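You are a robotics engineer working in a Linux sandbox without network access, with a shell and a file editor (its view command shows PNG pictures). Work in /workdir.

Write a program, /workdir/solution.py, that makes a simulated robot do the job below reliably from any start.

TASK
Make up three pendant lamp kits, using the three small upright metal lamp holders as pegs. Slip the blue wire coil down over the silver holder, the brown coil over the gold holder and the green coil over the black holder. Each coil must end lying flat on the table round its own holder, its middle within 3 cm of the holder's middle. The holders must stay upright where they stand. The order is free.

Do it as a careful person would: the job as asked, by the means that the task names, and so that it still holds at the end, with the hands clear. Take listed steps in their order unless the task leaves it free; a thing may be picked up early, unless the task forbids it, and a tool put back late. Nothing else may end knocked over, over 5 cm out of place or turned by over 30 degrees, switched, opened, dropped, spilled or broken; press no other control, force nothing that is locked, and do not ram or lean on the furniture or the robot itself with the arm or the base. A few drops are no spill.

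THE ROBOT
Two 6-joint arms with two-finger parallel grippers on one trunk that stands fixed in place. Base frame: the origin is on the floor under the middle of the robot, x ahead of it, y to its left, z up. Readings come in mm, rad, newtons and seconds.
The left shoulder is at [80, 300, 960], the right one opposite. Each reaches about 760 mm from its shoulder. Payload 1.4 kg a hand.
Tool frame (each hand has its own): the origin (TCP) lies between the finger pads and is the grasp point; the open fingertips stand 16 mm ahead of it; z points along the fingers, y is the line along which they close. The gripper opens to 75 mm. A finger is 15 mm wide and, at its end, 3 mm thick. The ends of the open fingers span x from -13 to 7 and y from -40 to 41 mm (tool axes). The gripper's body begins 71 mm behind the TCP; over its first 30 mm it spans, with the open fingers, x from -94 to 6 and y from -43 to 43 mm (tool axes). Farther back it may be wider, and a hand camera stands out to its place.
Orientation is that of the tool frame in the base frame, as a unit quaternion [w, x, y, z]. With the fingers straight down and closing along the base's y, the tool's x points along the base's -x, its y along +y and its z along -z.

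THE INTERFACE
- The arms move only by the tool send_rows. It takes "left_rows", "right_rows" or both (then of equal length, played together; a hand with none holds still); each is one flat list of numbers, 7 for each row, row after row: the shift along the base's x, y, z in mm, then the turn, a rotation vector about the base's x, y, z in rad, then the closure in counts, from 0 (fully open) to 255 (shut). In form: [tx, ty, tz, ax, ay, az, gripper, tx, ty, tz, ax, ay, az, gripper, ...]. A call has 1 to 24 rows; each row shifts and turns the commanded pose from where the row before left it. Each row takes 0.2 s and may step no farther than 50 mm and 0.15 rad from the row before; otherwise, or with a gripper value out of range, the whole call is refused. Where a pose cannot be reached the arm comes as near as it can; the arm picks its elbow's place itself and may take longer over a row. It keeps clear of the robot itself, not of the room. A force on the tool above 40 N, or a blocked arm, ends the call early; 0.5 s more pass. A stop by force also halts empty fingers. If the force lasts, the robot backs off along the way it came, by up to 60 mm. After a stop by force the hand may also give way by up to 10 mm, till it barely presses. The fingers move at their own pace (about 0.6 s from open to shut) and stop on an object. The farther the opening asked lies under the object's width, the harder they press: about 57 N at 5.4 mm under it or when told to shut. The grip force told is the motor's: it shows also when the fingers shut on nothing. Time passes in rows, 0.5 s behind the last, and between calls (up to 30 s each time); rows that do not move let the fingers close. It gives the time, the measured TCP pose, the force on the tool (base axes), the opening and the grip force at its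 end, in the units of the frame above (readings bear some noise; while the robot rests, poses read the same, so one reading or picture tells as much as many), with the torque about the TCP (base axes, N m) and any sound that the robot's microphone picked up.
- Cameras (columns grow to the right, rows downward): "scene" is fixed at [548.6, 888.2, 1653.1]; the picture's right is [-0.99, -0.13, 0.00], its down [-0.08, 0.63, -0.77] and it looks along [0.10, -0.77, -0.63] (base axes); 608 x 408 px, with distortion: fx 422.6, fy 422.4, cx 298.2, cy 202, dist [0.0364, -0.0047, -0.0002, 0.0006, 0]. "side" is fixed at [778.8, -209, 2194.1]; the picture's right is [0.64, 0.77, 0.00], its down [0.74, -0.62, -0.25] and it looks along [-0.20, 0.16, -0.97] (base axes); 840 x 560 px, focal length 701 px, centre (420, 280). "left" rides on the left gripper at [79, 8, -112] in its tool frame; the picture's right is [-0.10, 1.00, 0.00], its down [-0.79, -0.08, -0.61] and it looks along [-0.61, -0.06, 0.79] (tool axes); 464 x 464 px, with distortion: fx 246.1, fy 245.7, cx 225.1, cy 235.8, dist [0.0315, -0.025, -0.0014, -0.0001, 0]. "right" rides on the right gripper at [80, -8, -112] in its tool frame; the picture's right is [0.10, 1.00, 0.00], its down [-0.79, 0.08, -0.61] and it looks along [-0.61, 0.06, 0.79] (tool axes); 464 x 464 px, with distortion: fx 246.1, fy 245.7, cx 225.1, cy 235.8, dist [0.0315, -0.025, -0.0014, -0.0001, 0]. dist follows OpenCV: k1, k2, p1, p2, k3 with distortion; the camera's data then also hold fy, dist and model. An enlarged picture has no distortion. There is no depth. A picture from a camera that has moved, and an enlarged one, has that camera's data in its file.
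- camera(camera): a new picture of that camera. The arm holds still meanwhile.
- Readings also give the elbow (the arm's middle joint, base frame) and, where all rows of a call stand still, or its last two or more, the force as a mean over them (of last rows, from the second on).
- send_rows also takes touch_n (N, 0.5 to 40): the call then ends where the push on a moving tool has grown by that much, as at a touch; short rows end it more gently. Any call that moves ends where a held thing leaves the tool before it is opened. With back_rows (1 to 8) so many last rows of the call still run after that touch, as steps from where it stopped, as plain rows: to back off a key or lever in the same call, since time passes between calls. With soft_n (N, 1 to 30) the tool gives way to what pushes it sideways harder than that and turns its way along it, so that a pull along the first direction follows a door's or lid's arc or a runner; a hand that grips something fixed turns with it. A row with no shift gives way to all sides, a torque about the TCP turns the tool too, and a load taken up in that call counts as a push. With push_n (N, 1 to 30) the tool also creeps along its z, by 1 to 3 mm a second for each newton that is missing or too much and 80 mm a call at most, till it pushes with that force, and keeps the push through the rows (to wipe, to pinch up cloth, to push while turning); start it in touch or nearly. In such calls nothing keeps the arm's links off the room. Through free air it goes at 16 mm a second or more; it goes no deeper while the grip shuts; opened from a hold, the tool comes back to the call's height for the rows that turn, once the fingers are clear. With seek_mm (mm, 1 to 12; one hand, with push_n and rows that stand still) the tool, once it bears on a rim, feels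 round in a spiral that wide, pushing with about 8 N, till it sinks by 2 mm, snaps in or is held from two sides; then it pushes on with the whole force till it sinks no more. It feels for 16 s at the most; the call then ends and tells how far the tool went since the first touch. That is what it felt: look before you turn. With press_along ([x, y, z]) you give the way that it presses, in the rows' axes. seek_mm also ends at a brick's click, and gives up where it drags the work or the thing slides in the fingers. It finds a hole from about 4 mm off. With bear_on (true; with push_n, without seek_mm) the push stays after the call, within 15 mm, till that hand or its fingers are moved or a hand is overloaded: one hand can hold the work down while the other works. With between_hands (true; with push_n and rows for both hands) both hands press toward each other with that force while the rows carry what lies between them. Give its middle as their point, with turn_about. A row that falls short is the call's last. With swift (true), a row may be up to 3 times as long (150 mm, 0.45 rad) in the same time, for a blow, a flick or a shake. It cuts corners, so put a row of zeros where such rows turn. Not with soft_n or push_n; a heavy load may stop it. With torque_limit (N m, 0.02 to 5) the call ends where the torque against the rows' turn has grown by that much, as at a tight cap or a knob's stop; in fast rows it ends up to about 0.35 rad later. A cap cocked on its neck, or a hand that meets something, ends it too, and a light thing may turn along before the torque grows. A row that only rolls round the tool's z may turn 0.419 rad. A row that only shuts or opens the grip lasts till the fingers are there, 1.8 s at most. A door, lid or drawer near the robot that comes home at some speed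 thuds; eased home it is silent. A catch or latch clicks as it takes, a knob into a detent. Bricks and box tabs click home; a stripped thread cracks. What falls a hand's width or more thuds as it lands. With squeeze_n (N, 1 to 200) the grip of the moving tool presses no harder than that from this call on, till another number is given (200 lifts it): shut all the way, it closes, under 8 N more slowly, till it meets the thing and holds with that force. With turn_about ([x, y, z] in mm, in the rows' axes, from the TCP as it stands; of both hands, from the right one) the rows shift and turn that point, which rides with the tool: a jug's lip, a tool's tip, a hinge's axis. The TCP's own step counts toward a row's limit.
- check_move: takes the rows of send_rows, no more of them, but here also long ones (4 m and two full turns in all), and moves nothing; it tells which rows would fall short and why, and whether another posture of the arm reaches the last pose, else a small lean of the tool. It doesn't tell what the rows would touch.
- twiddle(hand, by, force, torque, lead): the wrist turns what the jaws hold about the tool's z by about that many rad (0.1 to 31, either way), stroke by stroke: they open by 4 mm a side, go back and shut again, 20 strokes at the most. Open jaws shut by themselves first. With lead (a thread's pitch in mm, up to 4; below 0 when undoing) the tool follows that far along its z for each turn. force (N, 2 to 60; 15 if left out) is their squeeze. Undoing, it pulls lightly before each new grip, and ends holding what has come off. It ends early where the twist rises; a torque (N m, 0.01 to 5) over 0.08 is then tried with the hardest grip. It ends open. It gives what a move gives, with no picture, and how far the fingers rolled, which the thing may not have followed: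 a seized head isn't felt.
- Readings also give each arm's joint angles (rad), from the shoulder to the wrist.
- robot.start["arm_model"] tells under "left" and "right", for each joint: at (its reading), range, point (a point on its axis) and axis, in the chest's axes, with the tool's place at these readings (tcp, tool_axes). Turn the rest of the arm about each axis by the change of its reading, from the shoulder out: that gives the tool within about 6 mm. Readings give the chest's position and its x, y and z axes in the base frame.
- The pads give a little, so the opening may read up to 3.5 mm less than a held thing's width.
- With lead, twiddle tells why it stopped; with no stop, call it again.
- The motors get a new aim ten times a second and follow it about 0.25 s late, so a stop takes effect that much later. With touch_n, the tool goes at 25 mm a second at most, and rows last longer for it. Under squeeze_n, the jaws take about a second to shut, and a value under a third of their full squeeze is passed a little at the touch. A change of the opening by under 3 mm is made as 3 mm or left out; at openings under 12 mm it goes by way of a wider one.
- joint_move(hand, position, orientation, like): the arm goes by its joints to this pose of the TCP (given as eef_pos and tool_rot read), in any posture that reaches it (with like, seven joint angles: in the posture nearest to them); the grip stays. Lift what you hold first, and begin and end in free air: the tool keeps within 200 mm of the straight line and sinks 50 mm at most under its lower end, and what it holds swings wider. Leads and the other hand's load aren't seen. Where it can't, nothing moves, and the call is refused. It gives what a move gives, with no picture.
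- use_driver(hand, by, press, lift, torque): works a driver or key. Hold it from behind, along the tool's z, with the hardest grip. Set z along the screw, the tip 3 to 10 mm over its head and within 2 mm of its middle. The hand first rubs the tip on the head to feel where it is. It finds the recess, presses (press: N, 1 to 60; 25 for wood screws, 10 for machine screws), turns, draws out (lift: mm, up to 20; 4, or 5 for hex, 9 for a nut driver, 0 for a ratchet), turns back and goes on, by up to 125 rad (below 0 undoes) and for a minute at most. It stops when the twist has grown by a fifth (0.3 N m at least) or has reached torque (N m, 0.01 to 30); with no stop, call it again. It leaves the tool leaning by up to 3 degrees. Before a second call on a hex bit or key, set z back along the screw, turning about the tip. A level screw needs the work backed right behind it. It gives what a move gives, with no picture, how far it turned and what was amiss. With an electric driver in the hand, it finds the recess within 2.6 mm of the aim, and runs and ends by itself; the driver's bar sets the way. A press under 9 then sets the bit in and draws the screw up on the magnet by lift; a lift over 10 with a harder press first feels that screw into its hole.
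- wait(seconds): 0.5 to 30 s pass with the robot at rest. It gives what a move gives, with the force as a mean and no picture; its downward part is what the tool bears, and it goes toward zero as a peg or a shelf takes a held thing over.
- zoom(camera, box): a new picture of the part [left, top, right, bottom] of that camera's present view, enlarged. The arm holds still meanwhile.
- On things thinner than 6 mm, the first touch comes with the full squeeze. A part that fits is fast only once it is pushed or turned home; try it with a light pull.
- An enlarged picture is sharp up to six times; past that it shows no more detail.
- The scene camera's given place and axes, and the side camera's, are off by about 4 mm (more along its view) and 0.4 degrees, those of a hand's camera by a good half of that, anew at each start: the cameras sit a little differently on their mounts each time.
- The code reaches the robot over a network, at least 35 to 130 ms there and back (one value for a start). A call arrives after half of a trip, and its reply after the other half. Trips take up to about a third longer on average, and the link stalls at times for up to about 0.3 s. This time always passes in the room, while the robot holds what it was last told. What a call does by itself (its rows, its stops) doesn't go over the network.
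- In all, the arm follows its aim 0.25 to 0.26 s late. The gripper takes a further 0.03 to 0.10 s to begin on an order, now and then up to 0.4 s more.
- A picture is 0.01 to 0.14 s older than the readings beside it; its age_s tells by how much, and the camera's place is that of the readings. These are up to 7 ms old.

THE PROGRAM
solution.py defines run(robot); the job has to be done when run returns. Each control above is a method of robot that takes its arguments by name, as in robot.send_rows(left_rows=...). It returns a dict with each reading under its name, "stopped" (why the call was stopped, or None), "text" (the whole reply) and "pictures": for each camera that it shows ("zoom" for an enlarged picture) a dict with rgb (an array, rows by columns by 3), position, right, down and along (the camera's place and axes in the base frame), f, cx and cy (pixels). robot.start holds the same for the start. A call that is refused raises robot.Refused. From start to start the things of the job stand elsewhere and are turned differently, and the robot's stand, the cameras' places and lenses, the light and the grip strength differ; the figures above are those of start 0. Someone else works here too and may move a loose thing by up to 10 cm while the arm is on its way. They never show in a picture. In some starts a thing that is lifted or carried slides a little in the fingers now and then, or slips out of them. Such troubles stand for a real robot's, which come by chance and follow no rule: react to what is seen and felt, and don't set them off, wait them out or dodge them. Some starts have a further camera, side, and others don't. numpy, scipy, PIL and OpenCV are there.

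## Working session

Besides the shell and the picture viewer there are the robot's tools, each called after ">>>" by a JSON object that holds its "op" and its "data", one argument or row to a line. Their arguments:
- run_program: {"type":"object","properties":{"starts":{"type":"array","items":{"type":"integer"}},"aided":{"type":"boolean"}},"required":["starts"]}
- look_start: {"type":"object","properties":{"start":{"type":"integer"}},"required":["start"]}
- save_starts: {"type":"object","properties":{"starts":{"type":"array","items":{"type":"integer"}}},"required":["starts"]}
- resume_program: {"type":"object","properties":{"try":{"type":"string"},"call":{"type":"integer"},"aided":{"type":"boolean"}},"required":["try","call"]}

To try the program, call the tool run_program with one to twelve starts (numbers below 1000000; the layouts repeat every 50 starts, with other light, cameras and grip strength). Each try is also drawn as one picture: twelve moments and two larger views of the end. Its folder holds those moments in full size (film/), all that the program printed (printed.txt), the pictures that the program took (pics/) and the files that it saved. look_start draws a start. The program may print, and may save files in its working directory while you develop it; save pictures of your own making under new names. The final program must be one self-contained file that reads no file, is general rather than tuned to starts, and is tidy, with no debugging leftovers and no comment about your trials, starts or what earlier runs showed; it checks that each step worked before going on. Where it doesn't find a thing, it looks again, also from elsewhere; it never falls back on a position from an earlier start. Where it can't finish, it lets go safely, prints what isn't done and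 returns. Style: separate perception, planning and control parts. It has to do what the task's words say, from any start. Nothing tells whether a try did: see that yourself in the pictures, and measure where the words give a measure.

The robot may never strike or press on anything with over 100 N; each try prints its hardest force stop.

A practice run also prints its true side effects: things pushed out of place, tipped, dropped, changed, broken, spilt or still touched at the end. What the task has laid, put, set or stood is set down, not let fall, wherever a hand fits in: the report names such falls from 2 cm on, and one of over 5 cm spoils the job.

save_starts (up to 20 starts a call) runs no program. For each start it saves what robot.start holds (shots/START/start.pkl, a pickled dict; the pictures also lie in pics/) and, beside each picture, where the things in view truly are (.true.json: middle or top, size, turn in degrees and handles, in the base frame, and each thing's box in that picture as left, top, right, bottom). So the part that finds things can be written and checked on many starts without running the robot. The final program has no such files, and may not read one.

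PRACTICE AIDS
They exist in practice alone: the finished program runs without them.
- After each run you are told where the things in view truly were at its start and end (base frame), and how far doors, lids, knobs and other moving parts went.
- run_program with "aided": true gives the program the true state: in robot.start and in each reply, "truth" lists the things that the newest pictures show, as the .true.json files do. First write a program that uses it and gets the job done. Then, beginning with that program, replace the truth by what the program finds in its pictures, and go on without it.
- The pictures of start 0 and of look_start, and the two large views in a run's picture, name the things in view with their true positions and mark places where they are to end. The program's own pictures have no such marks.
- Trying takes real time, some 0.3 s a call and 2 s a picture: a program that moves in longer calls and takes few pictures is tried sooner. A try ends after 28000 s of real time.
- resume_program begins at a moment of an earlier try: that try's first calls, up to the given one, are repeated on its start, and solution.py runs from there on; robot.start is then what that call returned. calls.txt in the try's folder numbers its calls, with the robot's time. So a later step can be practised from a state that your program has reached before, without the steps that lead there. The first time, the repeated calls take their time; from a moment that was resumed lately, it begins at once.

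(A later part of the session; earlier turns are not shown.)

```bash
cd /workdir; cat dev/src/20_perception.py
```

```text
# =============================================================================
# Perception
# =============================================================================

# Colours are pairs (log red/green, log green/blue); paints are relative to the wood.
WOOD = np.array([0.13, 0.19])

LEAST_LEAN = 6 * DEG     # a coil that rests on anything but the table leans more than this
SURE_COIL = 0.4          # support from which a coil's fit counts as a measurement
SURE_HOLDER = 0.5        # score from which a holder counts as seen


class View:
    """A distortion-free picture with its camera's pose (x right, y down, z along)."""

    def __init__(self, picture, pose):
        self.pose = pose
        self.focal = np.array([picture["f"], picture.get("fy", picture["f"])], float)
        self.middle = np.array([picture["cx"], picture["cy"]], float)
        rgb = np.ascontiguousarray(picture["rgb"])
        if np.any(picture.get("dist", 0)):
            lens = np.diag([*self.focal, 1.0])
            lens[:2, 2] = self.middle
            rgb = cv2.undistort(rgb, lens, np.asarray(picture["dist"], float))
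        self.size = np.array(rgb.shape[1::-1])
        self.log = np.log(cv2.GaussianBlur(rgb.astype(np.float32), (0, 0), 0.8) + 4)
        self.light = self.log.mean(axis=2)
        hue = self.log[..., :2] - self.log[..., 1:]
        wood = self._wood_pixels(hue)
        self.tint = hue - np.median(hue[wood], axis=0)
        self.wood_light = float(np.median(self.light[wood]))
        self.paint = {colour: paint_mask(self.tint, colour) for colour in KITS}

    def _wood_pixels(self, hue):
        wood = (np.abs(hue - WOOD) < [0.08, 0.09]).all(axis=2) & (self.light > 3.8)
        return wood if wood.any() else np.ones_like(wood)

    def project(self, points):
        local = (points - self.pose.p) @ self.pose.R
        depth = np.where(local[..., 2:] > 1, local[..., 2:], 1e-3)
        return local[..., :2] / depth * self.focal + self.middle

    def rays(self, pixels):
        flat = (pixels - self.middle) / self.focal
        return unit(np.column_stack([flat, np.ones(len(flat))])) @ self.pose.R.T

    def contains(self, pixels, border=0):
        return ((pixels >= border) & (pixels <= self.size - 1 - border)).all(axis=-1)

    def pixels_per_mm(self, point):
        return self.focal[0] / max((point - self.pose.p) @ self.pose.R[:, 2], 1.0)


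def sample(image, pixels):
    """The image's values at the pixels; zero outside of it."""
    flat = np.clip(pixels, -10, 1e4).astype(np.float32).reshape(-1, 2)
    padded = np.resize(flat, (len(flat) // 1024 + 1, 1024, 2))
    values = cv2.remap(np.asarray(image, np.float32), padded, None, cv2.INTER_LINEAR)
    return values.reshape(-1, *image.shape[2:])[:len(flat)].reshape(pixels.shape[:-1] + image.shape[2:])


def table_grid(area, step, z):
    x, y = np.meshgrid(*(np.arange(lo, hi + step / 2, step) for lo, hi in area.T), indexing="ij")
    return np.stack([x, y, np.full_like(x, z)], -1)


def around(point, reach):
    return np.array([point[:2] - reach, point[:2] + reach])


# ---- coils ------------------------------------------------------------------

def paint_mask(tint, colour):
    """The pixels that have the colour of this coil."""
    red, yellow = tint[..., 0], tint[..., 1]
    if colour == "blue":
        mask = (0.5 * red + 0.86 * yellow < -0.36) & (yellow < 0.7 * red)
    elif colour == "green":
        mask = (0.9 * red - 0.42 * yellow < -0.2) & (yellow > -0.12)
    else:
        mask = (red - 0.5 * np.maximum(yellow, 0) > 0.085) & (red < 0.5) & (yellow > -0.12) & (yellow < 0.22)
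    return ndimage.binary_opening(mask, np.ones((2, 2)))


def spot_coil(view, colour, area):
    """The likeliest place of a lying coil in the area, and the share of its wall seen there."""
    step = 4.0
    margin = COIL_OUTER + 30
    grid = table_grid(area + [[-margin], [margin]], step, TABLE_Z + 1.4 * COIL_HALF)
    painted = sample(view.paint[colour], view.project(grid))
    span = np.arange(-int(margin / step), int(margin / step) + 1) * step
    radius = np.hypot(*np.meshgrid(span, span))
    wall = np.abs(radius - COIL_MID) < COIL_WALL - 2
    clear = (radius < 25) | ((radius > COIL_OUTER + 16) & (radius < margin))
    kernel = wall / wall.sum() - 0.7 * clear / clear.sum()
    inner = (slice(len(span) // 2, -(len(span) // 2)),) * 2
    score = cv2.filter2D(painted, -1, kernel.astype(np.float32))[inner]
    best = np.unravel_index(np.argmax(score), score.shape)
    return Ring.lying(grid[inner][best]), float(score[best])


class Outline:
    """Sight rays through the edge of a coil's paint in one view, where the dark hand doesn't border it."""

    def __init__(self, view, colour, near, slack=35.0):
        groove = int(np.clip(3 * view.pixels_per_mm(near.centre), 1, 7)) | 1
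        mask = cv2.morphologyEx(view.paint[colour].astype(np.uint8), cv2.MORPH_CLOSE,
                                cv2.getStructuringElement(cv2.MORPH_ELLIPSE, (groove, groove)))
        soft = cv2.GaussianBlur(mask.astype(np.float32), (0, 0), 1.5)
        rows, columns = np.nonzero(mask > cv2.erode(mask, cv2.getStructuringElement(cv2.MORPH_CROSS, (3, 3))))
        slope_down, slope_right = np.gradient(soft)
        outward = -unit(np.column_stack([slope_right[rows, columns], slope_down[rows, columns]]) + 1e-9)
        pixels = np.column_stack([columns, rows]) + 0.5 * outward
        beyond = pixels + 3 * outward
        keep = (view.contains(beyond, 6) & (sample(soft, beyond) < 0.15)
                & (sample(soft, pixels - 2 * outward) > 0.7) & (sample(view.light, beyond) > view.wood_light - 1.3))
        self.origin = view.pose.p
        self.rays = view.rays(pixels[keep])
        self.rays = self.rays[self.misses(near) < slack]
        self.rays = self.rays[::len(self.rays) // 250 + 1]

    def misses(self, ring):
        """By how much each ray misses the coil; negative where it passes through."""
        depths = (self.rays @ (ring.centre - self.origin))[:, None] + np.linspace(-84, 84, 57)
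        return ring.distance(self.origin + self.rays[:, None] * np.maximum(depths, 0)[..., None]).min(axis=1)

    def grazed_sectors(self, ring, sectors=24):
        """Which sectors of the coil's circumference the outline touches."""
        grazing = self.rays[np.abs(self.misses(ring)) < 2.0]
        apart = np.linalg.norm(np.cross(grazing[:, None], ring.wall_points(sectors) - self.origin), axis=2)
        return np.bincount(apart.argmin(axis=1), minlength=sectors) >= 2


@dataclass(frozen=True)
class CoilFit:
    ring: Ring
    support: float      # share of the coil's circumference at which its outline was found
    misfit: float       # what is left unexplained; comparable between fits to the same outlines
    leans: bool = False

    @property
    def at_rest(self):
        return self.ring.at_height(0) if self.leans else Ring.lying(self.ring.centre)


def fit_coil(outlines, guess, height_spread, tilt_spread):
    """Fit the coil's solid to its outlines. The spreads say how far it may rise and tilt from the guess."""
    outlines = [outline for outline in outlines if len(outline.rays) >= 25]
    if not outlines:
        return CoilFit(guess, 0.0, np.inf)
    axes = unit(guess.wall_points(4)[:2] - guess.centre)

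    def ring_at(x):
        return Ring(guess.centre + x[:3], unit(guess.normal + x[3:5] @ axes / COIL_MID))

    def residuals(x, softness):
        ring, swellings = ring_at(x), x[5:]
        parts = [x[:3] / 40, x[3:5] / COIL_MID / tilt_spread, swellings / 0.6,
                 [(ring.height - guess.height) / height_spread]]
        for outline, swelling in zip(outlines, swellings):
            misses = outline.misses(ring) - swelling
            robust = misses / np.hypot(1, misses / np.where(misses < 0, softness, 2 * softness))
            parts.append(robust * np.sqrt(40 / max(len(misses), 125)))
        return np.concatenate(parts)

    def jacobian(x, softness):
        here = residuals(x, softness)
        return np.column_stack([(residuals(x + step, softness) - here) / 0.1 for step in 0.1 * np.eye(len(x))])

    x = np.zeros(5 + len(outlines))
    for softness in (10.0, 3.0, 1.2):
        result = least_squares(residuals, x, jacobian, args=(softness,), method="lm", max_nfev=20, xtol=1e-3)
        x = result.x
    ring = ring_at(x)
    support = np.any([outline.grazed_sectors(ring) for outline in outlines], axis=0).mean()
    return CoilFit(ring, float(support), result.cost)


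def fit_resting_coil(views, colour, area, height_spread=1.0, tilt_spread=0.1 * DEG):
    """Find a coil that lies flat or leans on something. The spreads allow for doubt about the cameras' poses."""
    flat, seen = max((spot_coil(view, colour, area) for view in views), key=lambda spot: spot[1], default=(None, 0))
    if seen < 0.12:
        return CoilFit(flat, 0.0, np.inf)
    outlines = [Outline(view, colour, flat, slack=60.0) for view in views]
    lying = fit_coil(outlines, flat, height_spread, tilt_spread)
    tilted = [Ring(flat.centre, turn(20 * DEG * level(way)) @ UP).at_height(0) for way in np.arange(4) * np.pi / 2]
    leaning = min((fit_coil(outlines, guess, height_spread, 20 * DEG) for guess in tilted), key=lambda fit: fit.misfit)
    if leaning.ring.tilt > LEAST_LEAN + tilt_spread and leaning.misfit < lying.misfit - 4:
        return replace(leaning, leans=True)
    return lying


# ---- holders ----------------------------------------------------------------

# Circles that show as edges on a holder: radius, height, and how much of each faces the camera.
HOLDER_CIRCLES = ((21.0, 62.0, 180 * DEG), (16.5, 62.0, 180 * DEG), (24.5, 43.0, 105 * DEG), (22.0, 1.0, 85 * DEG))


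def edge_field(view, blur):
    """Per pixel: the edge's direction as a doubled-angle vector, and whether the coils leave it in view."""
    log = cv2.GaussianBlur(view.log, (0, 0), blur)
    dx, dy = (cv2.Sobel(log, -1, *order) * (blur + 0.8) / 8 for order in ((1, 0), (0, 1)))
    xx, yy, xy = ((a * b).mean(axis=2) for a, b in ((dx, dx), (dy, dy), (dx, dy)))
    strength = xx + yy + 0.03 ** 2
    coils = ndimage.binary_opening(np.any(list(view.paint.values()), axis=0), np.ones((4, 4)))
    in_view = ~ndimage.binary_dilation(coils, iterations=3)
    return np.dstack([(xx - yy) / strength * in_view, 2 * xy / strength * in_view, in_view]).astype(np.float32)


def holder_edges(toward):
    """Points on a holder's edges, from its foot, and their tangents, seen from the azimuth toward."""
    points, tangents = [], []
    for radius, height, half in HOLDER_CIRCLES:
        count = round(half / (9 * DEG))
        azimuths = toward + half * (2 * np.arange(count) + 1 - count) / count
        points.append(radius * level(azimuths) + height * UP)
        tangents.append(level(azimuths + np.pi / 2))
    for side in (-1, 1):
        heights = np.linspace(4, 34, 7)[:, None]
        points.append(HOLDER_RADIUS * level(toward + side * np.pi / 2) + heights * UP)
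        tangents.append(np.tile(UP, (len(heights), 1)))
    return np.concatenate(points), np.concatenate(tangents)


def holder_scores(view, field, feet):
    """How well a holder standing at each of the feet, which lie close together, explains the edges."""
    middle = feet.reshape(-1, 3).mean(axis=0)
    points, tangents = holder_edges(azimuth_of(view.pose.p - middle))
    along = unit(view.project(middle + points + tangents) - view.project(middle + points) + 1e-9)
    wanted = np.column_stack([along[:, 1] ** 2 - along[:, 0] ** 2, -2 * along[:, 0] * along[:, 1]])
    found = sample(field, view.project(feet[..., None, :] + points))
    return dot(found[..., :2], wanted).sum(axis=-1) / np.maximum(found[..., 2].sum(axis=-1), 0.75 * len(points))


def holder_finish(view, foot):
    """Whether the holder at foot is gold, black or silver."""
    azimuths = np.linspace(0, 2 * np.pi, 24, endpoint=False)
    body = view.project(foot + np.concatenate([14 * level(azimuths) + z * UP for z in (35, 48, 60)]))
    body = body[view.contains(body)]
    ground = view.project(foot + np.concatenate([r * level(azimuths) for r in (45, 70, 100)]))
    ground = ground[view.contains(ground)]
    if not len(body) or not len(ground):
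        return None
    if np.median(sample(view.tint, body)[:, 1]) > 0.14:
        return "gold"
    shade = np.median(sample(view.light, body)) - np.percentile(sample(view.light, ground), 65)
    return "black" if shade < -1.05 else "silver"


@dataclass(frozen=True)
class HolderFit:
    foot: np.ndarray
    finish: str
    score: float


def find_holders(view, area, floor=TABLE_Z, least=0.25):
    """The holders that stand in the area, the clearest first."""
    step, block = 3.0, 40
    grid = table_grid(area, step, floor)
    scale = view.pixels_per_mm(grid.mean(axis=(0, 1)))
    field = edge_field(view, max(0.5, 0.9 * scale))
    score = np.zeros(grid.shape[:2])
    for i in range(0, grid.shape[0], block):
        for j in range(0, grid.shape[1], block):
            feet = grid[i:i + block, j:j + block]
            if view.contains(view.project(feet + 40 * UP)).any():
                score[i:i + block, j:j + block] = holder_scores(view, field, feet)
    peaks = (score == ndimage.maximum_filter(score, 15)) & (score > 0.6 * least)
    field = edge_field(view, max(0.4, 0.5 * scale))
    fits = []
    for foot in grid[peaks][np.argsort(-score[peaks])[:12]]:
        feet = table_grid(around(foot, 4.0), 0.5, floor).reshape(-1, 3)
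        fine = holder_scores(view, field, feet)
        if fine.max() > least:
            foot = feet[np.argmax(fine)]
            fits.append(HolderFit(foot, holder_finish(view, foot), float(fine.max())))
    return sorted(fits, key=lambda fit: -fit.score)


def refind_holder(view, world, colour):
    """This kit's holder, where it stood or moved nearby; None if it can't be seen."""
    last = world.holders[colour]
    others = [foot for other, foot in world.holders.items() if other != colour]
    for fit in find_holders(view, around(last, 125.0)):
        if any(ground_distance(fit.foot, foot) < 40 for foot in others):
            continue
        if fit.score > SURE_HOLDER and (fit.finish == KITS[colour] or ground_distance(fit.foot, last) < 25):
            return fit
    return None


def mean_foot(fits):
    return np.average([fit.foot for fit in fits], axis=0, weights=[fit.score ** 2 for fit in fits])


# ---- cameras ----------------------------------------------------------------

def picture_pose(picture):
    u, _, vt = np.linalg.svd(np.array([picture["right"], picture["down"], picture["along"]], float).T)
    return Pose(np.array(picture["position"], float), u @ vt)


class FixedCamera:
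    """A camera in the room, used through enlarged pictures."""

    def __init__(self, robot, name):
        self.robot, self.name = robot, name
        picture = robot.start["pictures"][name]
        self.overview = View(picture, picture_pose(picture))
        self.pose = self.overview.pose

    def close_up(self, area, top=110.0):
        """A view of this area of the table up to that height; None if it lies outside the picture."""
        corners = np.array([[x, y, TABLE_Z + z] for x in area[:, 0] for y in area[:, 1] for z in (0, top)])
        pixels = np.clip(self.overview.project(corners), 0, self.overview.size)
        low, high = pixels.min(axis=0), pixels.max(axis=0)
        if (high - low).min() < 20:
            return None
        reply = self.robot.zoom(camera=self.name, box=[int(edge) for edge in (*low, *high)])
        return View(reply["pictures"]["zoom"], self.pose)


def sight_things(views):
    """What the views of one camera show, as {(kind, colour): (score, point)}."""
    colours = {finish: colour for colour, finish in KITS.items()}
    sightings = []
    for view, area in views:
        for colour in KITS:
            ring, seen = spot_coil(view, colour, area)
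            if seen > 0.3:
                fit = fit_coil([Outline(view, colour, ring)], ring, 1.0, 0.1 * DEG)
                if fit.support >= SURE_COIL:
                    sightings.append((fit.support + seen, ("coil", colour), fit.ring.centre))
        sightings += [(fit.score, ("holder", colours[fit.finish]), fit.foot)
                      for fit in find_holders(view, area) if fit.score > SURE_HOLDER and fit.finish]
    return {thing: (score, point) for score, thing, point in sorted(sightings, key=lambda sighting: sighting[0])}


def reproject(point, old, new):
    """Where a point that a camera at the old pose saw lies, at the same height, if it was at the new pose."""
    ray = (new @ old.inverse()).point(point) - new.p
    return new.p + ray * (point[2] - new.p[2]) / ray[2]


def reconcile(poses, sightings):
    """Adjust two cameras' poses, within what they may be off by, till they agree on where things are."""
    pairs = [[seen[thing][1] for seen in sightings] for thing in sightings[0] if thing in sightings[1]]
    pairs = [pair for pair in pairs if ground_distance(*pair) < 70]
    spreads = np.array([5.0] * 3 + [0.4 * DEG] * 3)

    def poses_at(x):
        return [Pose(pose.p + change[:3], turn(change[3:]) @ pose.R)
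                for pose, change in zip(poses, x.reshape(2, 6) * spreads)]

    def residuals(x):
        places = [[reproject(*args)[:2] for args in zip(pair, poses, poses_at(x))] for pair in pairs]
        apart = np.ravel([first - second for first, second in places]) / 1.5
        return np.concatenate([x, apart / (1 + apart ** 2 / 4) ** 0.25])

    return poses_at(least_squares(residuals, np.zeros(12)).x)
```

```bash
cd /workdir; cat dev/src/30_planning.py
```

```text
# =============================================================================
# Planning
# =============================================================================
# A "frame" rides on a coil: its origin is the foot, the lower outer edge under the grip; x points to
# the coil's middle and z along its axis. Its heading is the azimuth of x, its tilt the rise of x.

OPEN_GAP = 58.0          # finger gaps: to straddle the wall, holding it, and to leave it
HELD_GAP = 24.0
LEAVE_GAP = 46.0
GRIP_HEIGHT = 15.0       # of the TCP over the coil's underside: the fingertips just meet the table
CARRY_HEIGHT = 26.0      # of the coil's foot over the table
IMPOSSIBLE = 1000.0      # a cost from here on rules a move out

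COIL_IN_FRAME = Ring(np.array([COIL_OUTER, 0.0, COIL_HALF]), UP)
COIL_SURFACE = np.concatenate([
    COIL_IN_FRAME.centre + radius * level(np.arange(20) * np.pi / 10) + (COIL_CORNER - COIL_HALF) * UP
    for radius in (COIL_MID - COIL_WALL + COIL_CORNER, COIL_OUTER - COIL_CORNER)])


# ---- the arm ----------------------------------------------------------------

class Chain:
    """An arm's kinematics: a yaw joint, three pitch joints, a sideways swing and a roll."""

    def __init__(self, start, name):
        model, moving = start["arm_model"][name], [0, 1, 3, 4, 5, 6]
        chest = np.array(start["chest position"])
        pivots = np.array(model["point"])[moving] + chest
        tool = Pose(np.array(model["tcp"]) + chest, np.array(model["tool_axes"]).T)
        in_tool = tool.inverse().points(pivots)
        self.root = np.array([*pivots[0, :2], pivots[1, 2]])
        self.offset = np.linalg.norm(pivots[1] - self.root)
        self.upper, self.fore = np.linalg.norm(np.diff(pivots[1:4], axis=0), axis=1)
        self.wrist = np.array([in_tool[5, 0], 0.0, in_tool[4, 2]])
        self.link = in_tool[4, 2] - in_tool[3, 2]
        angles = self.solve(tool)[0]
        signs = np.sign(dot(self.place(angles)[2], np.array(model["axis"])[moving]))
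        travel = np.array(model["range"])[moving].T - np.array(model["at"])[moving]
        self.lowest, self.highest = np.sort(angles + signs * travel, axis=0)
        self.lowest[2] = max(self.lowest[2], 0.1)

    def solve(self, tool):
        """The joint angles for the tool's pose(s), and how much farther the arm could stretch."""
        wrist, x, z = tool.point(self.wrist) - self.root, tool.R[..., 0], tool.R[..., 2]
        yaw = azimuth_of(wrist)
        ahead = level(yaw)
        pitch = np.arctan2(-z[..., 2], dot(z, ahead))
        swing = np.arcsin(np.clip(dot(z, np.cross(UP, ahead)), -1, 1))
        out = dot(wrist, ahead) - self.offset - self.link * np.cos(pitch)
        rise = wrist[..., 2] + self.link * np.sin(pitch)
        span = np.hypot(out, rise)
        bend = np.arccos(np.clip((span ** 2 - self.upper ** 2 - self.fore ** 2) / (2 * self.upper * self.fore), -1, 1))
        shoulder = np.arctan2(-rise, out) - np.arctan2(self.fore * np.sin(bend), self.upper + self.fore * np.cos(bend))
        under = -ahead * np.sin(pitch)[..., None] - UP * np.cos(pitch)[..., None]
        roll = np.arctan2(dot(np.cross(under, x), z), dot(under, x))
        angles = np.stack([yaw, shoulder, bend, pitch - shoulder - bend, swing, roll], -1)
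        return angles, self.upper + self.fore - span

    def place(self, angles):
        """The tool's pose at these angles, and a point on each joint's axis and its direction."""
        ahead, left = level(angles[0]), level(angles[0] + np.pi / 2)
        pitches = np.cumsum([0, *angles[1:4], np.pi / 2])
        ways = np.outer(np.cos(pitches), ahead) - np.outer(np.sin(pitches), UP)
        lengths = np.array([[self.offset], [self.upper], [self.fore], [self.link], [0.0]])
        pivots = np.vstack([self.root, self.root + np.cumsum(lengths * ways, axis=0)])
        z = ways[3] * np.cos(angles[4]) + left * np.sin(angles[4])
        x = turn(z * angles[5]) @ ways[4]
        at_wrist = Pose.from_axes(pivots[5], x, np.cross(z, x))
        tool = Pose(at_wrist.point(-self.wrist), at_wrist.R)
        return tool, pivots, np.array([UP, left, left, left, -ways[4], z])


class Arm:
    """An arm's chain, and how its tool truly lies against what the motors read."""

    def __init__(self, start, name):
        self.name = name
        self.chain = Chain(start, name)
        self.shift, self.skew = np.zeros(3), np.eye(3)

    def truly(self, read):
        return Pose(read.p + self.shift, self.skew @ read.R)

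    def as_read(self, tool):
        return Pose(tool.p - self.shift, self.skew.T @ tool.R)

    def calibrate(self, read, tool):
        self.shift, self.skew = tool.p - read.p, tool.R @ read.R.T

    def angles(self, tool):
        return self.chain.solve(self.as_read(tool))[0]

    def bearing(self, point):
        return azimuth_of(point - self.chain.root)

    def raised_pose(self, bearing, radius, height, lean=0.0):
        """The hand over the table at this bearing and distance from the shoulder, leaning outward."""
        p = self.chain.root * [1, 1, 0] + radius * level(bearing) + (TABLE_Z + height) * UP
        return Pose.from_axes(p, -level(bearing) * np.cos(lean) - UP * np.sin(lean), level(bearing + np.pi / 2))

    def rest_pose(self):
        return self.raised_pose(np.sign(self.chain.root[1]) * 25 * DEG, 200.0, 130.0)

    def strain(self, tools):
        """The cost of coming near the end of the reach or of a joint's travel."""
        angles, slack = self.chain.solve(self.as_read(tools))
        travel = np.minimum(angles - self.chain.lowest, self.chain.highest - angles)
        return shortfall(slack, 35.0, 3.0) + shortfall(travel.min(axis=-1), 14 * DEG, 4 * DEG)


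# ---- costs ------------------------------------------------------------------

def shortfall(value, ample, least):
    """0 where the value is ample, 1 at the least that will do, impossible below that."""
    lack = np.clip((ample - value) / (ample - least), 0, 3)
    return lack ** 2 + IMPOSSIBLE * (lack > 1)


def gripper_points(gap):
    """Points on the gripper's surface, in tool axes: the fingers' ends, and all behind them."""
    def fingers(backs):
        return [(x, side * (gap / 2 + 3 + 22 * back), 16 - 80 * back)
                for back in backs for side in (-1, 1) for x in (7, -3 - 38 * back, -13 - 77 * back)]

    body = [(x, y, z) for x in (6, -27, -60, -94) for y in (-43, 0, 43) for z in (-71, -101)]
    motor = [(-44 + x, y, z) for x, y, _ in 32 * level(np.arange(6) * np.pi / 3) for z in (-135, -170)]
    stalk = [(x, y, -122) for x in (25, 50) for y in (-12, 12)]
    camera = [(x, y, z) for x in (74, 100) for y in (-20, 20) for z in (-108, -134)]
    return np.array(fingers((0, 0.25))), np.array(fingers((0.5, 0.75, 1)) + body + motor + stalk + camera)


def hand_cost(arm, tools, gap, world, colour=None):
    """The cost of the tool's poses; the fingers may touch the coil of that colour."""
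    ends, rest = (tools.points(points) for points in gripper_points(gap))
    room = np.minimum(world.clearance(ends, colour).min(axis=-1), world.clearance(rest, colour).min(axis=-1))
    headroom = rest[..., 2].min(axis=-1) - TABLE_Z
    return arm.strain(tools) + 2 * shortfall(room, 25.0, 2.0) + shortfall(headroom, 25.0, 3.0)


def coil_cost(frames, world, colour):
    """The cost of the held coil's nearness to other things."""
    room = world.clearance(frames.points(COIL_SURFACE), colour).min(axis=-1) - COIL_CORNER
    return 2 * shortfall(room, 22.0, 1.0)


def held_cost(arm, frames, grip, world, colour):
    return hand_cost(arm, frames @ grip, HELD_GAP, world, colour) + coil_cost(frames, world, colour)


def grid(*values):
    """Every combination of the values, as flat arrays."""
    return [axis.ravel() for axis in np.meshgrid(*values, indexing="ij")]


# ---- frames and grips -------------------------------------------------------

def frame_on(ring, way):
    """The frame on this ring whose x axis is nearest to the given way(s)."""
    x = unit(way - dot(way, ring.normal)[..., None] * ring.normal)
    return Pose.from_axes(ring.centre - COIL_OUTER * x - COIL_HALF * ring.normal, x, np.cross(ring.normal, x))


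def frame_at(foot, heading, tilt):
    x = level(heading) * np.cos(tilt)[..., None] + UP * np.sin(tilt)[..., None]
    return Pose.from_axes(foot, x, level(heading + np.pi / 2))


def grip_pose(side, lean):
    """The tool in the frame: its fingers straddle the wall and lean along it."""
    y, z = np.array([side, 0.0, 0.0]), np.array([0.0, -side * np.sin(lean), -np.cos(lean)])
    return Pose.from_axes(np.array([COIL_WALL, 0.0, GRIP_HEIGHT]), np.cross(y, z), y)


def grip_of(hold):
    """The tool in the frame of a coil that lies like this in the tool's axes."""
    return frame_on(hold, hold.centre).inverse()


def withdrawn(tools):
    """Where the hand comes from before it grips, and goes to after it lets go."""
    return tools.shifted(40 * UP - 40 * tools.R[..., 2])


# ---- setting a coil down ----------------------------------------------------

@dataclass(frozen=True)
class Hook:
    """How the coil goes over its holder. Each field may be a batch."""
    heading: np.ndarray
    tilt: np.ndarray
    depth: np.ndarray        # from the coil's foot to the holder's middle

    def __getitem__(self, index):
        return Hook(self.heading[index], self.tilt[index], self.depth[index])

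    def frame(self, holder, height, short=0.0):
        foot = holder - (self.depth + short)[..., None] * level(self.heading) + height * UP
        return frame_at(foot, self.heading, self.tilt)

    def before(self, holder):
        return self.frame(holder, CARRY_HEIGHT + 4, 45.0)

    def over(self, holder):
        return self.frame(holder, CARRY_HEIGHT)

    def down(self, holder):
        return self.frame(holder, 0.0)


def hook_costs(arm, hooks, grip, world, colour):
    holder = world.holders[colour]
    lying = frame_at(hooks.down(holder).p, hooks.heading, 0 * hooks.tilt)
    room = world.clearance(lying.points(COIL_SURFACE), colour, colour).min(axis=-1) - COIL_CORNER
    opened = hooks.down(holder) @ grip
    costs = [hand_cost(arm, hooks.before(holder) @ grip, HELD_GAP, world, colour),
             hand_cost(arm, hooks.over(holder) @ grip, HELD_GAP, world, colour),
             hand_cost(arm, opened, LEAVE_GAP, world, colour),
             hand_cost(arm, withdrawn(opened), LEAVE_GAP, world, colour)]
    steepness = ((hooks.tilt - 30 * DEG) / (15 * DEG)) ** 2
    return np.max(costs, axis=0) + 2 * shortfall(room, 20.0, 1.0) + steepness + ((hooks.depth - 74) / 12) ** 2


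def rank_hooks(arm, grip, world, colour):
    """All ways to hook the coil over its holder with this grip, and their costs."""
    sideways, tilts, depths = grid(np.arange(-64, 65, 8) * DEG, np.arange(32, 61, 4) * DEG, (74.0, 84.0))
    hooks = Hook(arm.bearing(world.holders[colour]) + sideways, tilts, depths)
    return hooks, hook_costs(arm, hooks, grip, world, colour) + 0.3 * (sideways / (45 * DEG)) ** 2


@dataclass(frozen=True)
class Carry:
    cost: float
    hook: Hook
    frames: list             # waypoints up to just before the holder


def plan_route(arm, start, hook, grip, world, colour):
    """The lowest clear way for the held coil from its present frame to the hook."""
    goal, heading = hook.before(world.holders[colour]), azimuth_of(start.R[:, 0])
    tilt = np.arcsin(start.R[2, 0])
    routes = []
    for height, back, first_tilt in zip(*grid((CARRY_HEIGHT + 4, 55.0, 90.0), (0.0, 35.0), (tilt, hook.tilt))):
        foot = np.array([*start.p[:2], TABLE_Z + height]) - back * level(heading)
        frames = [frame_at(foot, heading, first_tilt), goal.shifted((foot[2] - goal.p[2]) * UP), goal]
        path = Pose.stack(interpolate([start, *frames], 20.0, 10 * DEG)[1:])
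        cost = held_cost(arm, path, grip, world, colour).max()
        routes.append(Carry(cost + (height - CARRY_HEIGHT) / 50 + back / 150 + abs(first_tilt - tilt) / 4, hook, frames))
    return min(routes, key=lambda route: route.cost)


def turning_cost(a, b):
    return 0.4 * (wrap(a - b) / (60 * DEG)) ** 2


def plan_carry(arm, start, grip, world, colour):
    """The best way to bring the held coil from its present frame to its holder."""
    hooks, costs = rank_hooks(arm, grip, world, colour)
    costs = costs + turning_cost(hooks.heading, azimuth_of(start.R[:, 0]))
    carries = []
    for k in np.argsort(costs)[:5]:
        route = plan_route(arm, start, hooks[k], grip, world, colour)
        carries.append(replace(route, cost=route.cost + costs[k]))
    return min(carries, key=lambda carry: carry.cost)


# ---- picking a coil up ------------------------------------------------------

@dataclass(frozen=True)
class Pick:
    cost: float
    arm: Arm
    colour: str
    heading: float
    grip: Pose

    def tool(self, ring):
        return frame_on(ring, level(self.heading)) @ self.grip


def lifted(frames):
    return frames.shifted(CARRY_HEIGHT * UP)


def pick_costs(arm, headings, grip, world, colour):
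    frames = frame_on(world.coils[colour], level(headings))
    tools = frames @ grip
    poses = (tools, lifted(tools), withdrawn(tools))
    return np.max([hand_cost(arm, pose, OPEN_GAP, world, colour) for pose in poses], axis=0)


def plan_pick(arms, world, colour):
    """The best arm and grip for this coil, judged by the whole way to its holder."""
    ring, picks = world.coils[colour], []
    for arm in arms:
        headings = arm.bearing(ring.centre) + np.arange(-120, 121, 10) * DEG
        for side, lean in zip(*grid((-1, 1), np.arange(0, 50, 8) * DEG)):
            grip = grip_pose(side, lean)
            taking = pick_costs(arm, headings, grip, world, colour) + (lean / (30 * DEG)) ** 2
            if taking.min() >= IMPOSSIBLE:
                continue
            hooks, hooking = rank_hooks(arm, grip, world, colour)
            costs = taking[:, None] + hooking + turning_cost(headings[:, None], hooks.heading)
            i, k = np.unravel_index(np.argmin(costs), costs.shape)
            picks.append((Pick(costs[i, k], arm, colour, headings[i], grip), hooks[k]))
    routed = []
    for pick, hook in sorted(picks, key=lambda option: option[0].cost)[:6]:
        start = lifted(frame_on(ring, level(pick.heading)))
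        routed.append(replace(pick, cost=pick.cost + plan_route(pick.arm, start, hook, pick.grip, world, colour).cost))
    return min((pick for pick in routed if pick.cost < IMPOSSIBLE), key=lambda pick: pick.cost, default=None)


# ---- moving the empty hand --------------------------------------------------

def plan_transit(arm, start, goal, world):
    """Tool poses along even turns of the joints, by way of raised poses where the direct way is tight."""
    def path_through(waypoints):
        angles = [arm.angles(pose) for pose in waypoints]
        steps = [np.linspace(a, b, int(np.abs(b - a).max() / 0.08) + 2)[1:] for a, b in zip(angles, angles[1:])]
        return [arm.truly(arm.chain.place(step)[0]) for step in np.concatenate(steps)]

    def cost(path):
        points = Pose.stack(path).points(np.concatenate(gripper_points(OPEN_GAP)))
        room = np.minimum(world.clearance(points), points[..., 2] - TABLE_Z - HOLDER_HEIGHT / 2).min(axis=-1)
        return shortfall(room, 45.0, 0.0).sum() + 0.02 * len(path)

    near, far = (arm.raised_pose(arm.bearing(pose.p), 340.0, 190.0, 15 * DEG) for pose in (start, goal))
    return min((path_through([start, *via, goal]) for via in ([], [near], [far], [near, far])), key=cost)
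```

```bash
cd /workdir; cat dev/src/40_control.py dev/src/50_job.py
```

```text
# =============================================================================
# Control
# =============================================================================

# How far each joint yields to the coil's weight, per mm of its lever.
YIELD = np.array([0.0, 4.7, 4.7, 25.0, 25.0, 25.0]) * DEG / 1000
MAX_TRIM = np.array([3.0, 3.0, 3.0, 6.0, 6.0, 8.0]) * DEG


class Setback(Exception):
    """A step didn't work out."""


class Hand:
    """Moves one arm's tool to true poses, making up for the give of its joints."""

    def __init__(self, robot, name):
        self.robot, self.name = robot, name
        self.arm = Arm(robot.start, name)
        self._take(robot.start)
        self.mount = self.read.inverse() @ picture_pose(robot.start["pictures"][name])
        self.command = self.read
        self.closure = 0
        self.trim = np.zeros(6)
        self.hold = None         # the held coil's ring in tool axes

    @property
    def pose(self):
        return self.arm.truly(self.read)

    @property
    def grips_wall(self):
        return abs(self.gap - HELD_GAP) < 11

    def look(self):
        return View(self.robot.camera(camera=self.name)["pictures"][self.name], self.pose @ self.mount)

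    def correct(self, motion):
        """Take in that the tool is off from where it was believed to be by this motion."""
        self.arm.calibrate(self.read, motion @ self.pose)

    def follow(self, tools, propped=0.0):
        """Go through the poses. Propped is the share of the coil's weight that its foot then bears."""
        commands = [self._command_for(tool, share)
                    for tool, share in zip(tools, np.broadcast_to(propped, len(tools)))]
        steps = (45.0, 0.14) if self.hold is None else (16.0, 0.06)
        poses = [self.command] + interpolate([self.command, *commands], *steps)
        self.command = poses[-1]
        self._send([[*(b.p - a.p), *rotvec(b.R @ a.R.T), self.closure] for a, b in zip(poses, poses[1:])])

    def glide(self, goal, step=12.0, propped=0.0):
        self.follow(interpolate([self.pose, goal], step, 4 * DEG), propped)

    def settle(self, goal, within=3.0):
        """Trim the command till the readings show the tool at the goal."""
        for _ in range(4):
            if np.linalg.norm(goal.p - self.pose.p) < within and np.linalg.norm(rotvec(goal.R @ self.pose.R.T)) < 2 * DEG:
                return
            lag = self.arm.angles(goal) - self.arm.angles(self.pose)
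            self.trim = np.clip(self.trim + 0.8 * lag, -MAX_TRIM, MAX_TRIM)
            self.follow([goal])

    def move(self, goal):
        self.glide(goal)
        self.settle(goal)

    def set_fingers(self, gaps, pause=1):
        """Bring the fingers to each of the gaps in turn, with so many rows of rest after each."""
        closures = [int(round(255 * (1 - gap / 75))) for gap in gaps]
        self.closure = closures[-1]
        self._send([[0.0] * 6 + [closure] for closure in closures for _ in range(1 + pause)])

    def _command_for(self, tool, propped):
        chain, angles = self.arm.chain, self.arm.angles(tool)
        if self.hold is not None:
            placed, pivots, axes = chain.place(angles)
            lever = placed.point(self.hold.centre) - pivots
            lever -= propped * (placed.point(grip_of(self.hold).inverse().p) - pivots)
            angles = angles - YIELD * dot(axes, np.cross(lever, -UP))
        return chain.place(np.clip(angles + self.trim, chain.lowest + DEG, chain.highest - DEG))[0]

    def _send(self, rows):
        for first in range(0, len(rows), 24):
            flat = [float(value) for row in rows[first:first + 24] for value in row]
            reply = self.robot.send_rows(**{f"{self.name}_rows": flat})
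            self._take(reply)
            if reply["stopped"]:
                self.command, self.trim = self.read, np.zeros(6)
                raise Setback(f"the {self.name} arm stopped: {reply['stopped']}")

    def _take(self, reply):
        w, x, y, z = reply[f"{self.name}_tool_rot"]
        self.read = Pose(np.array(reply[f"{self.name}_eef_pos"], float), Rotation.from_quat([x, y, z, w]).as_matrix())
        self.gap = reply[f"{self.name}_finger_gap"]


# =============================================================================
# The job
# =============================================================================

ATTEMPTS = 5             # for each coil


class Job:
    def __init__(self, robot):
        self.hands = {name: Hand(robot, name) for name in ("left", "right")}
        self.cameras = [FixedCamera(robot, name) for name in ("scene", "side") if name in robot.start["pictures"]]
        self.world = World()
        self.attempts = dict.fromkeys(KITS, 0)

    def run(self):
        for hand in self.hands.values():
            hand.glide(hand.pose.shifted(max(TABLE_Z + 120 - hand.pose.p[2], 0) * UP), step=40.0)
            self.transit(hand, hand.arm.rest_pose())
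        self.survey()
        while (pick := self.next_pick()) is not None:
            self.attempts[pick.colour] += 1
            self.make_kit(pick)
        for colour, finish in KITS.items():
            if not self.world.is_seated(colour):
                print(f"Not done: the {colour} coil does not lie round the {finish} holder.")

    def next_pick(self):
        arms = [hand.arm for hand in self.hands.values()]
        todo = [colour for colour in KITS if self.world.knows(colour) and not self.world.is_seated(colour)
                and self.attempts[colour] < ATTEMPTS]
        picks = [plan_pick(arms, self.world, colour) for colour in todo]
        return min(filter(None, picks), key=lambda pick: pick.cost, default=None)

    def make_kit(self, pick):
        hand, colour = self.hands[pick.arm.name], pick.colour
        try:
            self.take(hand, pick)
            self.deliver(hand, colour)
        except Setback as setback:
            print(f"The {colour} coil: {setback}.")
        self.let_go(hand, colour)
        self.transit(hand, hand.arm.rest_pose())
        self.review(colour)

    # ---- looking ----

    def close_ups(self, *points, reach):
        area = np.array([np.min(points, axis=0)[:2] - reach, np.max(points, axis=0)[:2] + reach])
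        return [view for camera in self.cameras if (view := camera.close_up(area))]

    def survey(self):
        """Find the things anywhere on the table with the fixed cameras."""
        areas = [np.array([[360.0, y - 200], [880.0, y + 200]]) for y in (-300, -30, 240)]
        sightings = [sight_things([(view, area + [[-60], [60]]) for area in areas if (view := camera.close_up(area))])
                     for camera in self.cameras]
        poses = [camera.pose for camera in self.cameras]
        adjusted = reconcile(poses, sightings) if len(poses) == 2 else poses
        found = [(score, thing, reproject(point, old, new))
                 for seen, old, new in zip(sightings, poses, adjusted) for thing, (score, point) in seen.items()]
        for camera, pose in zip(self.cameras, adjusted):
            camera.pose = pose
        for _, (kind, colour), point in sorted(found, key=lambda entry: entry[0]):
            if kind == "coil":
                self.world.coils[colour] = Ring.lying(point)
            else:
                self.world.holders[colour] = point

    def review(self, colour):
        """Look again at a coil that is out of the hand, and at its holder."""
        last = self.world.coils[colour].centre
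        views = self.close_ups(last, self.world.holders[colour], reach=150)
        self.update_holder(views, colour)
        fit = fit_resting_coil(views, colour, around(last, 150))
        if fit.support >= SURE_COIL:
            self.world.coils[colour] = fit.at_rest

    def update_holder(self, views, colour):
        fits = [fit for view in views if (fit := refind_holder(view, self.world, colour))]
        if fits:
            self.world.holders[colour] = mean_foot(fits)
        return bool(fits)

    def sight_coil(self, hand, colour):
        """Measure the coil from just above it, and by that where the hand truly is."""
        last = self.world.coils[colour]
        near = fit_resting_coil([hand.look()], colour, around(last.centre, 130), 15.0, 4 * DEG)
        if near.support < SURE_COIL:
            raise Setback("it isn't where it was")
        far = fit_resting_coil(self.close_ups(near.ring.centre, reach=140), colour, around(near.ring.centre, 50))
        if far.support >= SURE_COIL:
            self.world.coils[colour] = far.at_rest
        elif near.leans or last.tilt > 0 or ground_distance(near.ring.centre, last.centre) > 25:
            self.world.coils[colour] = near.at_rest
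        hand.correct(near.ring.motion_to(self.world.coils[colour]))

    def track(self, hand, colour, standing=False):
        """Measure how the coil lies in the fingers, where it truly is, and where its holder is."""
        if not hand.grips_wall:
            raise Setback("it slipped from the fingers")
        view, believed = hand.look(), hand.hold.moved(hand.pose)
        held = fit_coil([Outline(view, colour, believed)], believed, 10.0, 10 * DEG)
        if held.support >= 0.3:
            believed = held.ring
            hand.hold = believed.moved(hand.pose.inverse())
        guess = believed.at_height(0) if standing else believed
        views = self.close_ups(guess.centre, self.world.holders[colour], reach=120)
        seen = fit_coil([Outline(far, colour, guess) for far in views], guess, 1.5 if standing else 6.0, 3 * DEG)
        hand.correct(believed.motion_to(seen.ring if seen.support >= SURE_COIL else guess))
        view.pose = hand.pose @ hand.mount
        if not self.update_holder(views, colour) or seen.support < SURE_COIL:
            self.update_holder([view], colour)

    # ---- handling ----

    def transit(self, hand, goal):
        hand.trim = np.zeros(6)
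        hand.follow(plan_transit(hand.arm, hand.pose, goal, self.world))

    def take(self, hand, pick):
        """Grip the coil's wall, following the coil if it has been moved."""
        colour = pick.colour
        hand.set_fingers([OPEN_GAP], pause=0)
        for _ in range(4):
            expected = self.world.coils[colour]
            self.transit(hand, withdrawn(pick.tool(expected)))
            self.sight_coil(hand, colour)
            ring = self.world.coils[colour]
            if ground_distance(ring.centre, expected.centre) > 25 or angle_between(ring.normal, expected.normal) > 8 * DEG:
                pick = plan_pick([hand.arm], self.world, colour)
                if pick is None:
                    raise Setback("it was moved out of this arm's way")
                continue
            hand.move(withdrawn(pick.tool(ring)))
            hand.move(pick.tool(ring))
            check = fit_coil([Outline(hand.look(), colour, ring)], ring, 10.0, 4 * DEG)
            if check.support >= 0.3 and np.linalg.norm(check.ring.centre - ring.centre) < 11:
                hand.correct(check.ring.motion_to(ring))
                hand.set_fingers([0.0])
                if not hand.grips_wall:
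                    raise Setback("the fingers missed its wall")
                hand.hold = ring.moved(hand.pose.inverse())
                return
            hand.glide(withdrawn(hand.pose))
        raise Setback("the hand couldn't be set on its wall")

    def deliver(self, hand, colour):
        """Bring the held coil over its holder and stand it on its foot there."""
        self.lift(hand)
        for _ in range(4):
            hook = self.approach(hand, colour)
            if self.hook_on(hand, colour, hook):
                return
        raise Setback("it couldn't be lined up with its holder")

    def lift(self, hand):
        start, goal = hand.pose, lifted(hand.pose)
        hand.trim = np.zeros(6)
        hand.follow([start, start, start, *interpolate([start, goal], 9.0, 1.0)][:6], propped=[1, 0.6, 0.3, 0, 0, 0])
        hand.settle(goal, within=6.0)

    def lower(self, hand, tool):
        """Go down till the coil's foot stands, and hand its weight over to the table."""
        sunk = tool.shifted(-4 * UP)
        hand.glide(sunk, step=6.0)
        hand.follow([sunk] * 4, propped=[0.2, 0.4, 0.6, 0.8])

    def approach(self, hand, colour):
        """Carry the coil to just before its holder; returns the hook to go on with."""
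        for _ in range(5):
            self.track(hand, colour)
            grip = grip_of(hand.hold)
            frame = hand.pose @ grip.inverse()
            carry = plan_carry(hand.arm, frame, grip, self.world, colour)
            if carry.cost >= IMPOSSIBLE:
                raise Setback("there is no clear way to its holder with this grip")
            goal = carry.frames[-1]
            if np.linalg.norm(goal.p - frame.p) < 30 and angle_between(goal.R[:, 0], frame.R[:, 0]) < 12 * DEG:
                return carry.hook
            hand.follow([step @ grip for step in interpolate([frame, *carry.frames], 14.0, 3 * DEG)])
            hand.settle(goal @ grip, within=5.0)
        raise Setback("it couldn't be brought up to its holder")

    def hook_on(self, hand, colour, hook):
        """Pass the coil's raised side over the holder and lower its foot; tells whether it stands right."""
        def miss():
            foot = (hand.pose @ grip_of(hand.hold).inverse()).p
            return ground_distance(foot, hook.down(self.world.holders[colour]).p)

        for _ in range(4):
            hand.move(hook.over(self.world.holders[colour]) @ grip_of(hand.hold))
            self.track(hand, colour)
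            if miss() > 30:
                return False
            if miss() > 7:
                continue
            self.lower(hand, hook.down(self.world.holders[colour]) @ grip_of(hand.hold))
            self.track(hand, colour, standing=True)
            if miss() < 10:
                return True
            self.lift(hand)
        return False

    def let_go(self, hand, colour):
        """Ease the coil down flat, if one is held, and draw the hand clear."""
        if hand.hold is not None:
            frame = hand.pose @ grip_of(hand.hold).inverse()
            if hand.grips_wall:
                if hand.hold.moved(hand.pose).height > 6:
                    self.lower(hand, hand.pose.shifted(-hand.hold.moved(hand.pose).height * UP))
                hand.set_fingers(np.arange(hand.gap - 3, LEAVE_GAP + 1.5, 3.1), pause=2)
            self.world.coils[colour] = Ring.lying(frame.p + COIL_OUTER * level(azimuth_of(frame.R[:, 0])))
            hand.hold = None
        elif hand.gap < LEAVE_GAP:
            hand.set_fingers([LEAVE_GAP])
        hand.trim = np.zeros(6)
        hand.glide(withdrawn(hand.pose))


def run(robot):
    Job(robot).run()
```

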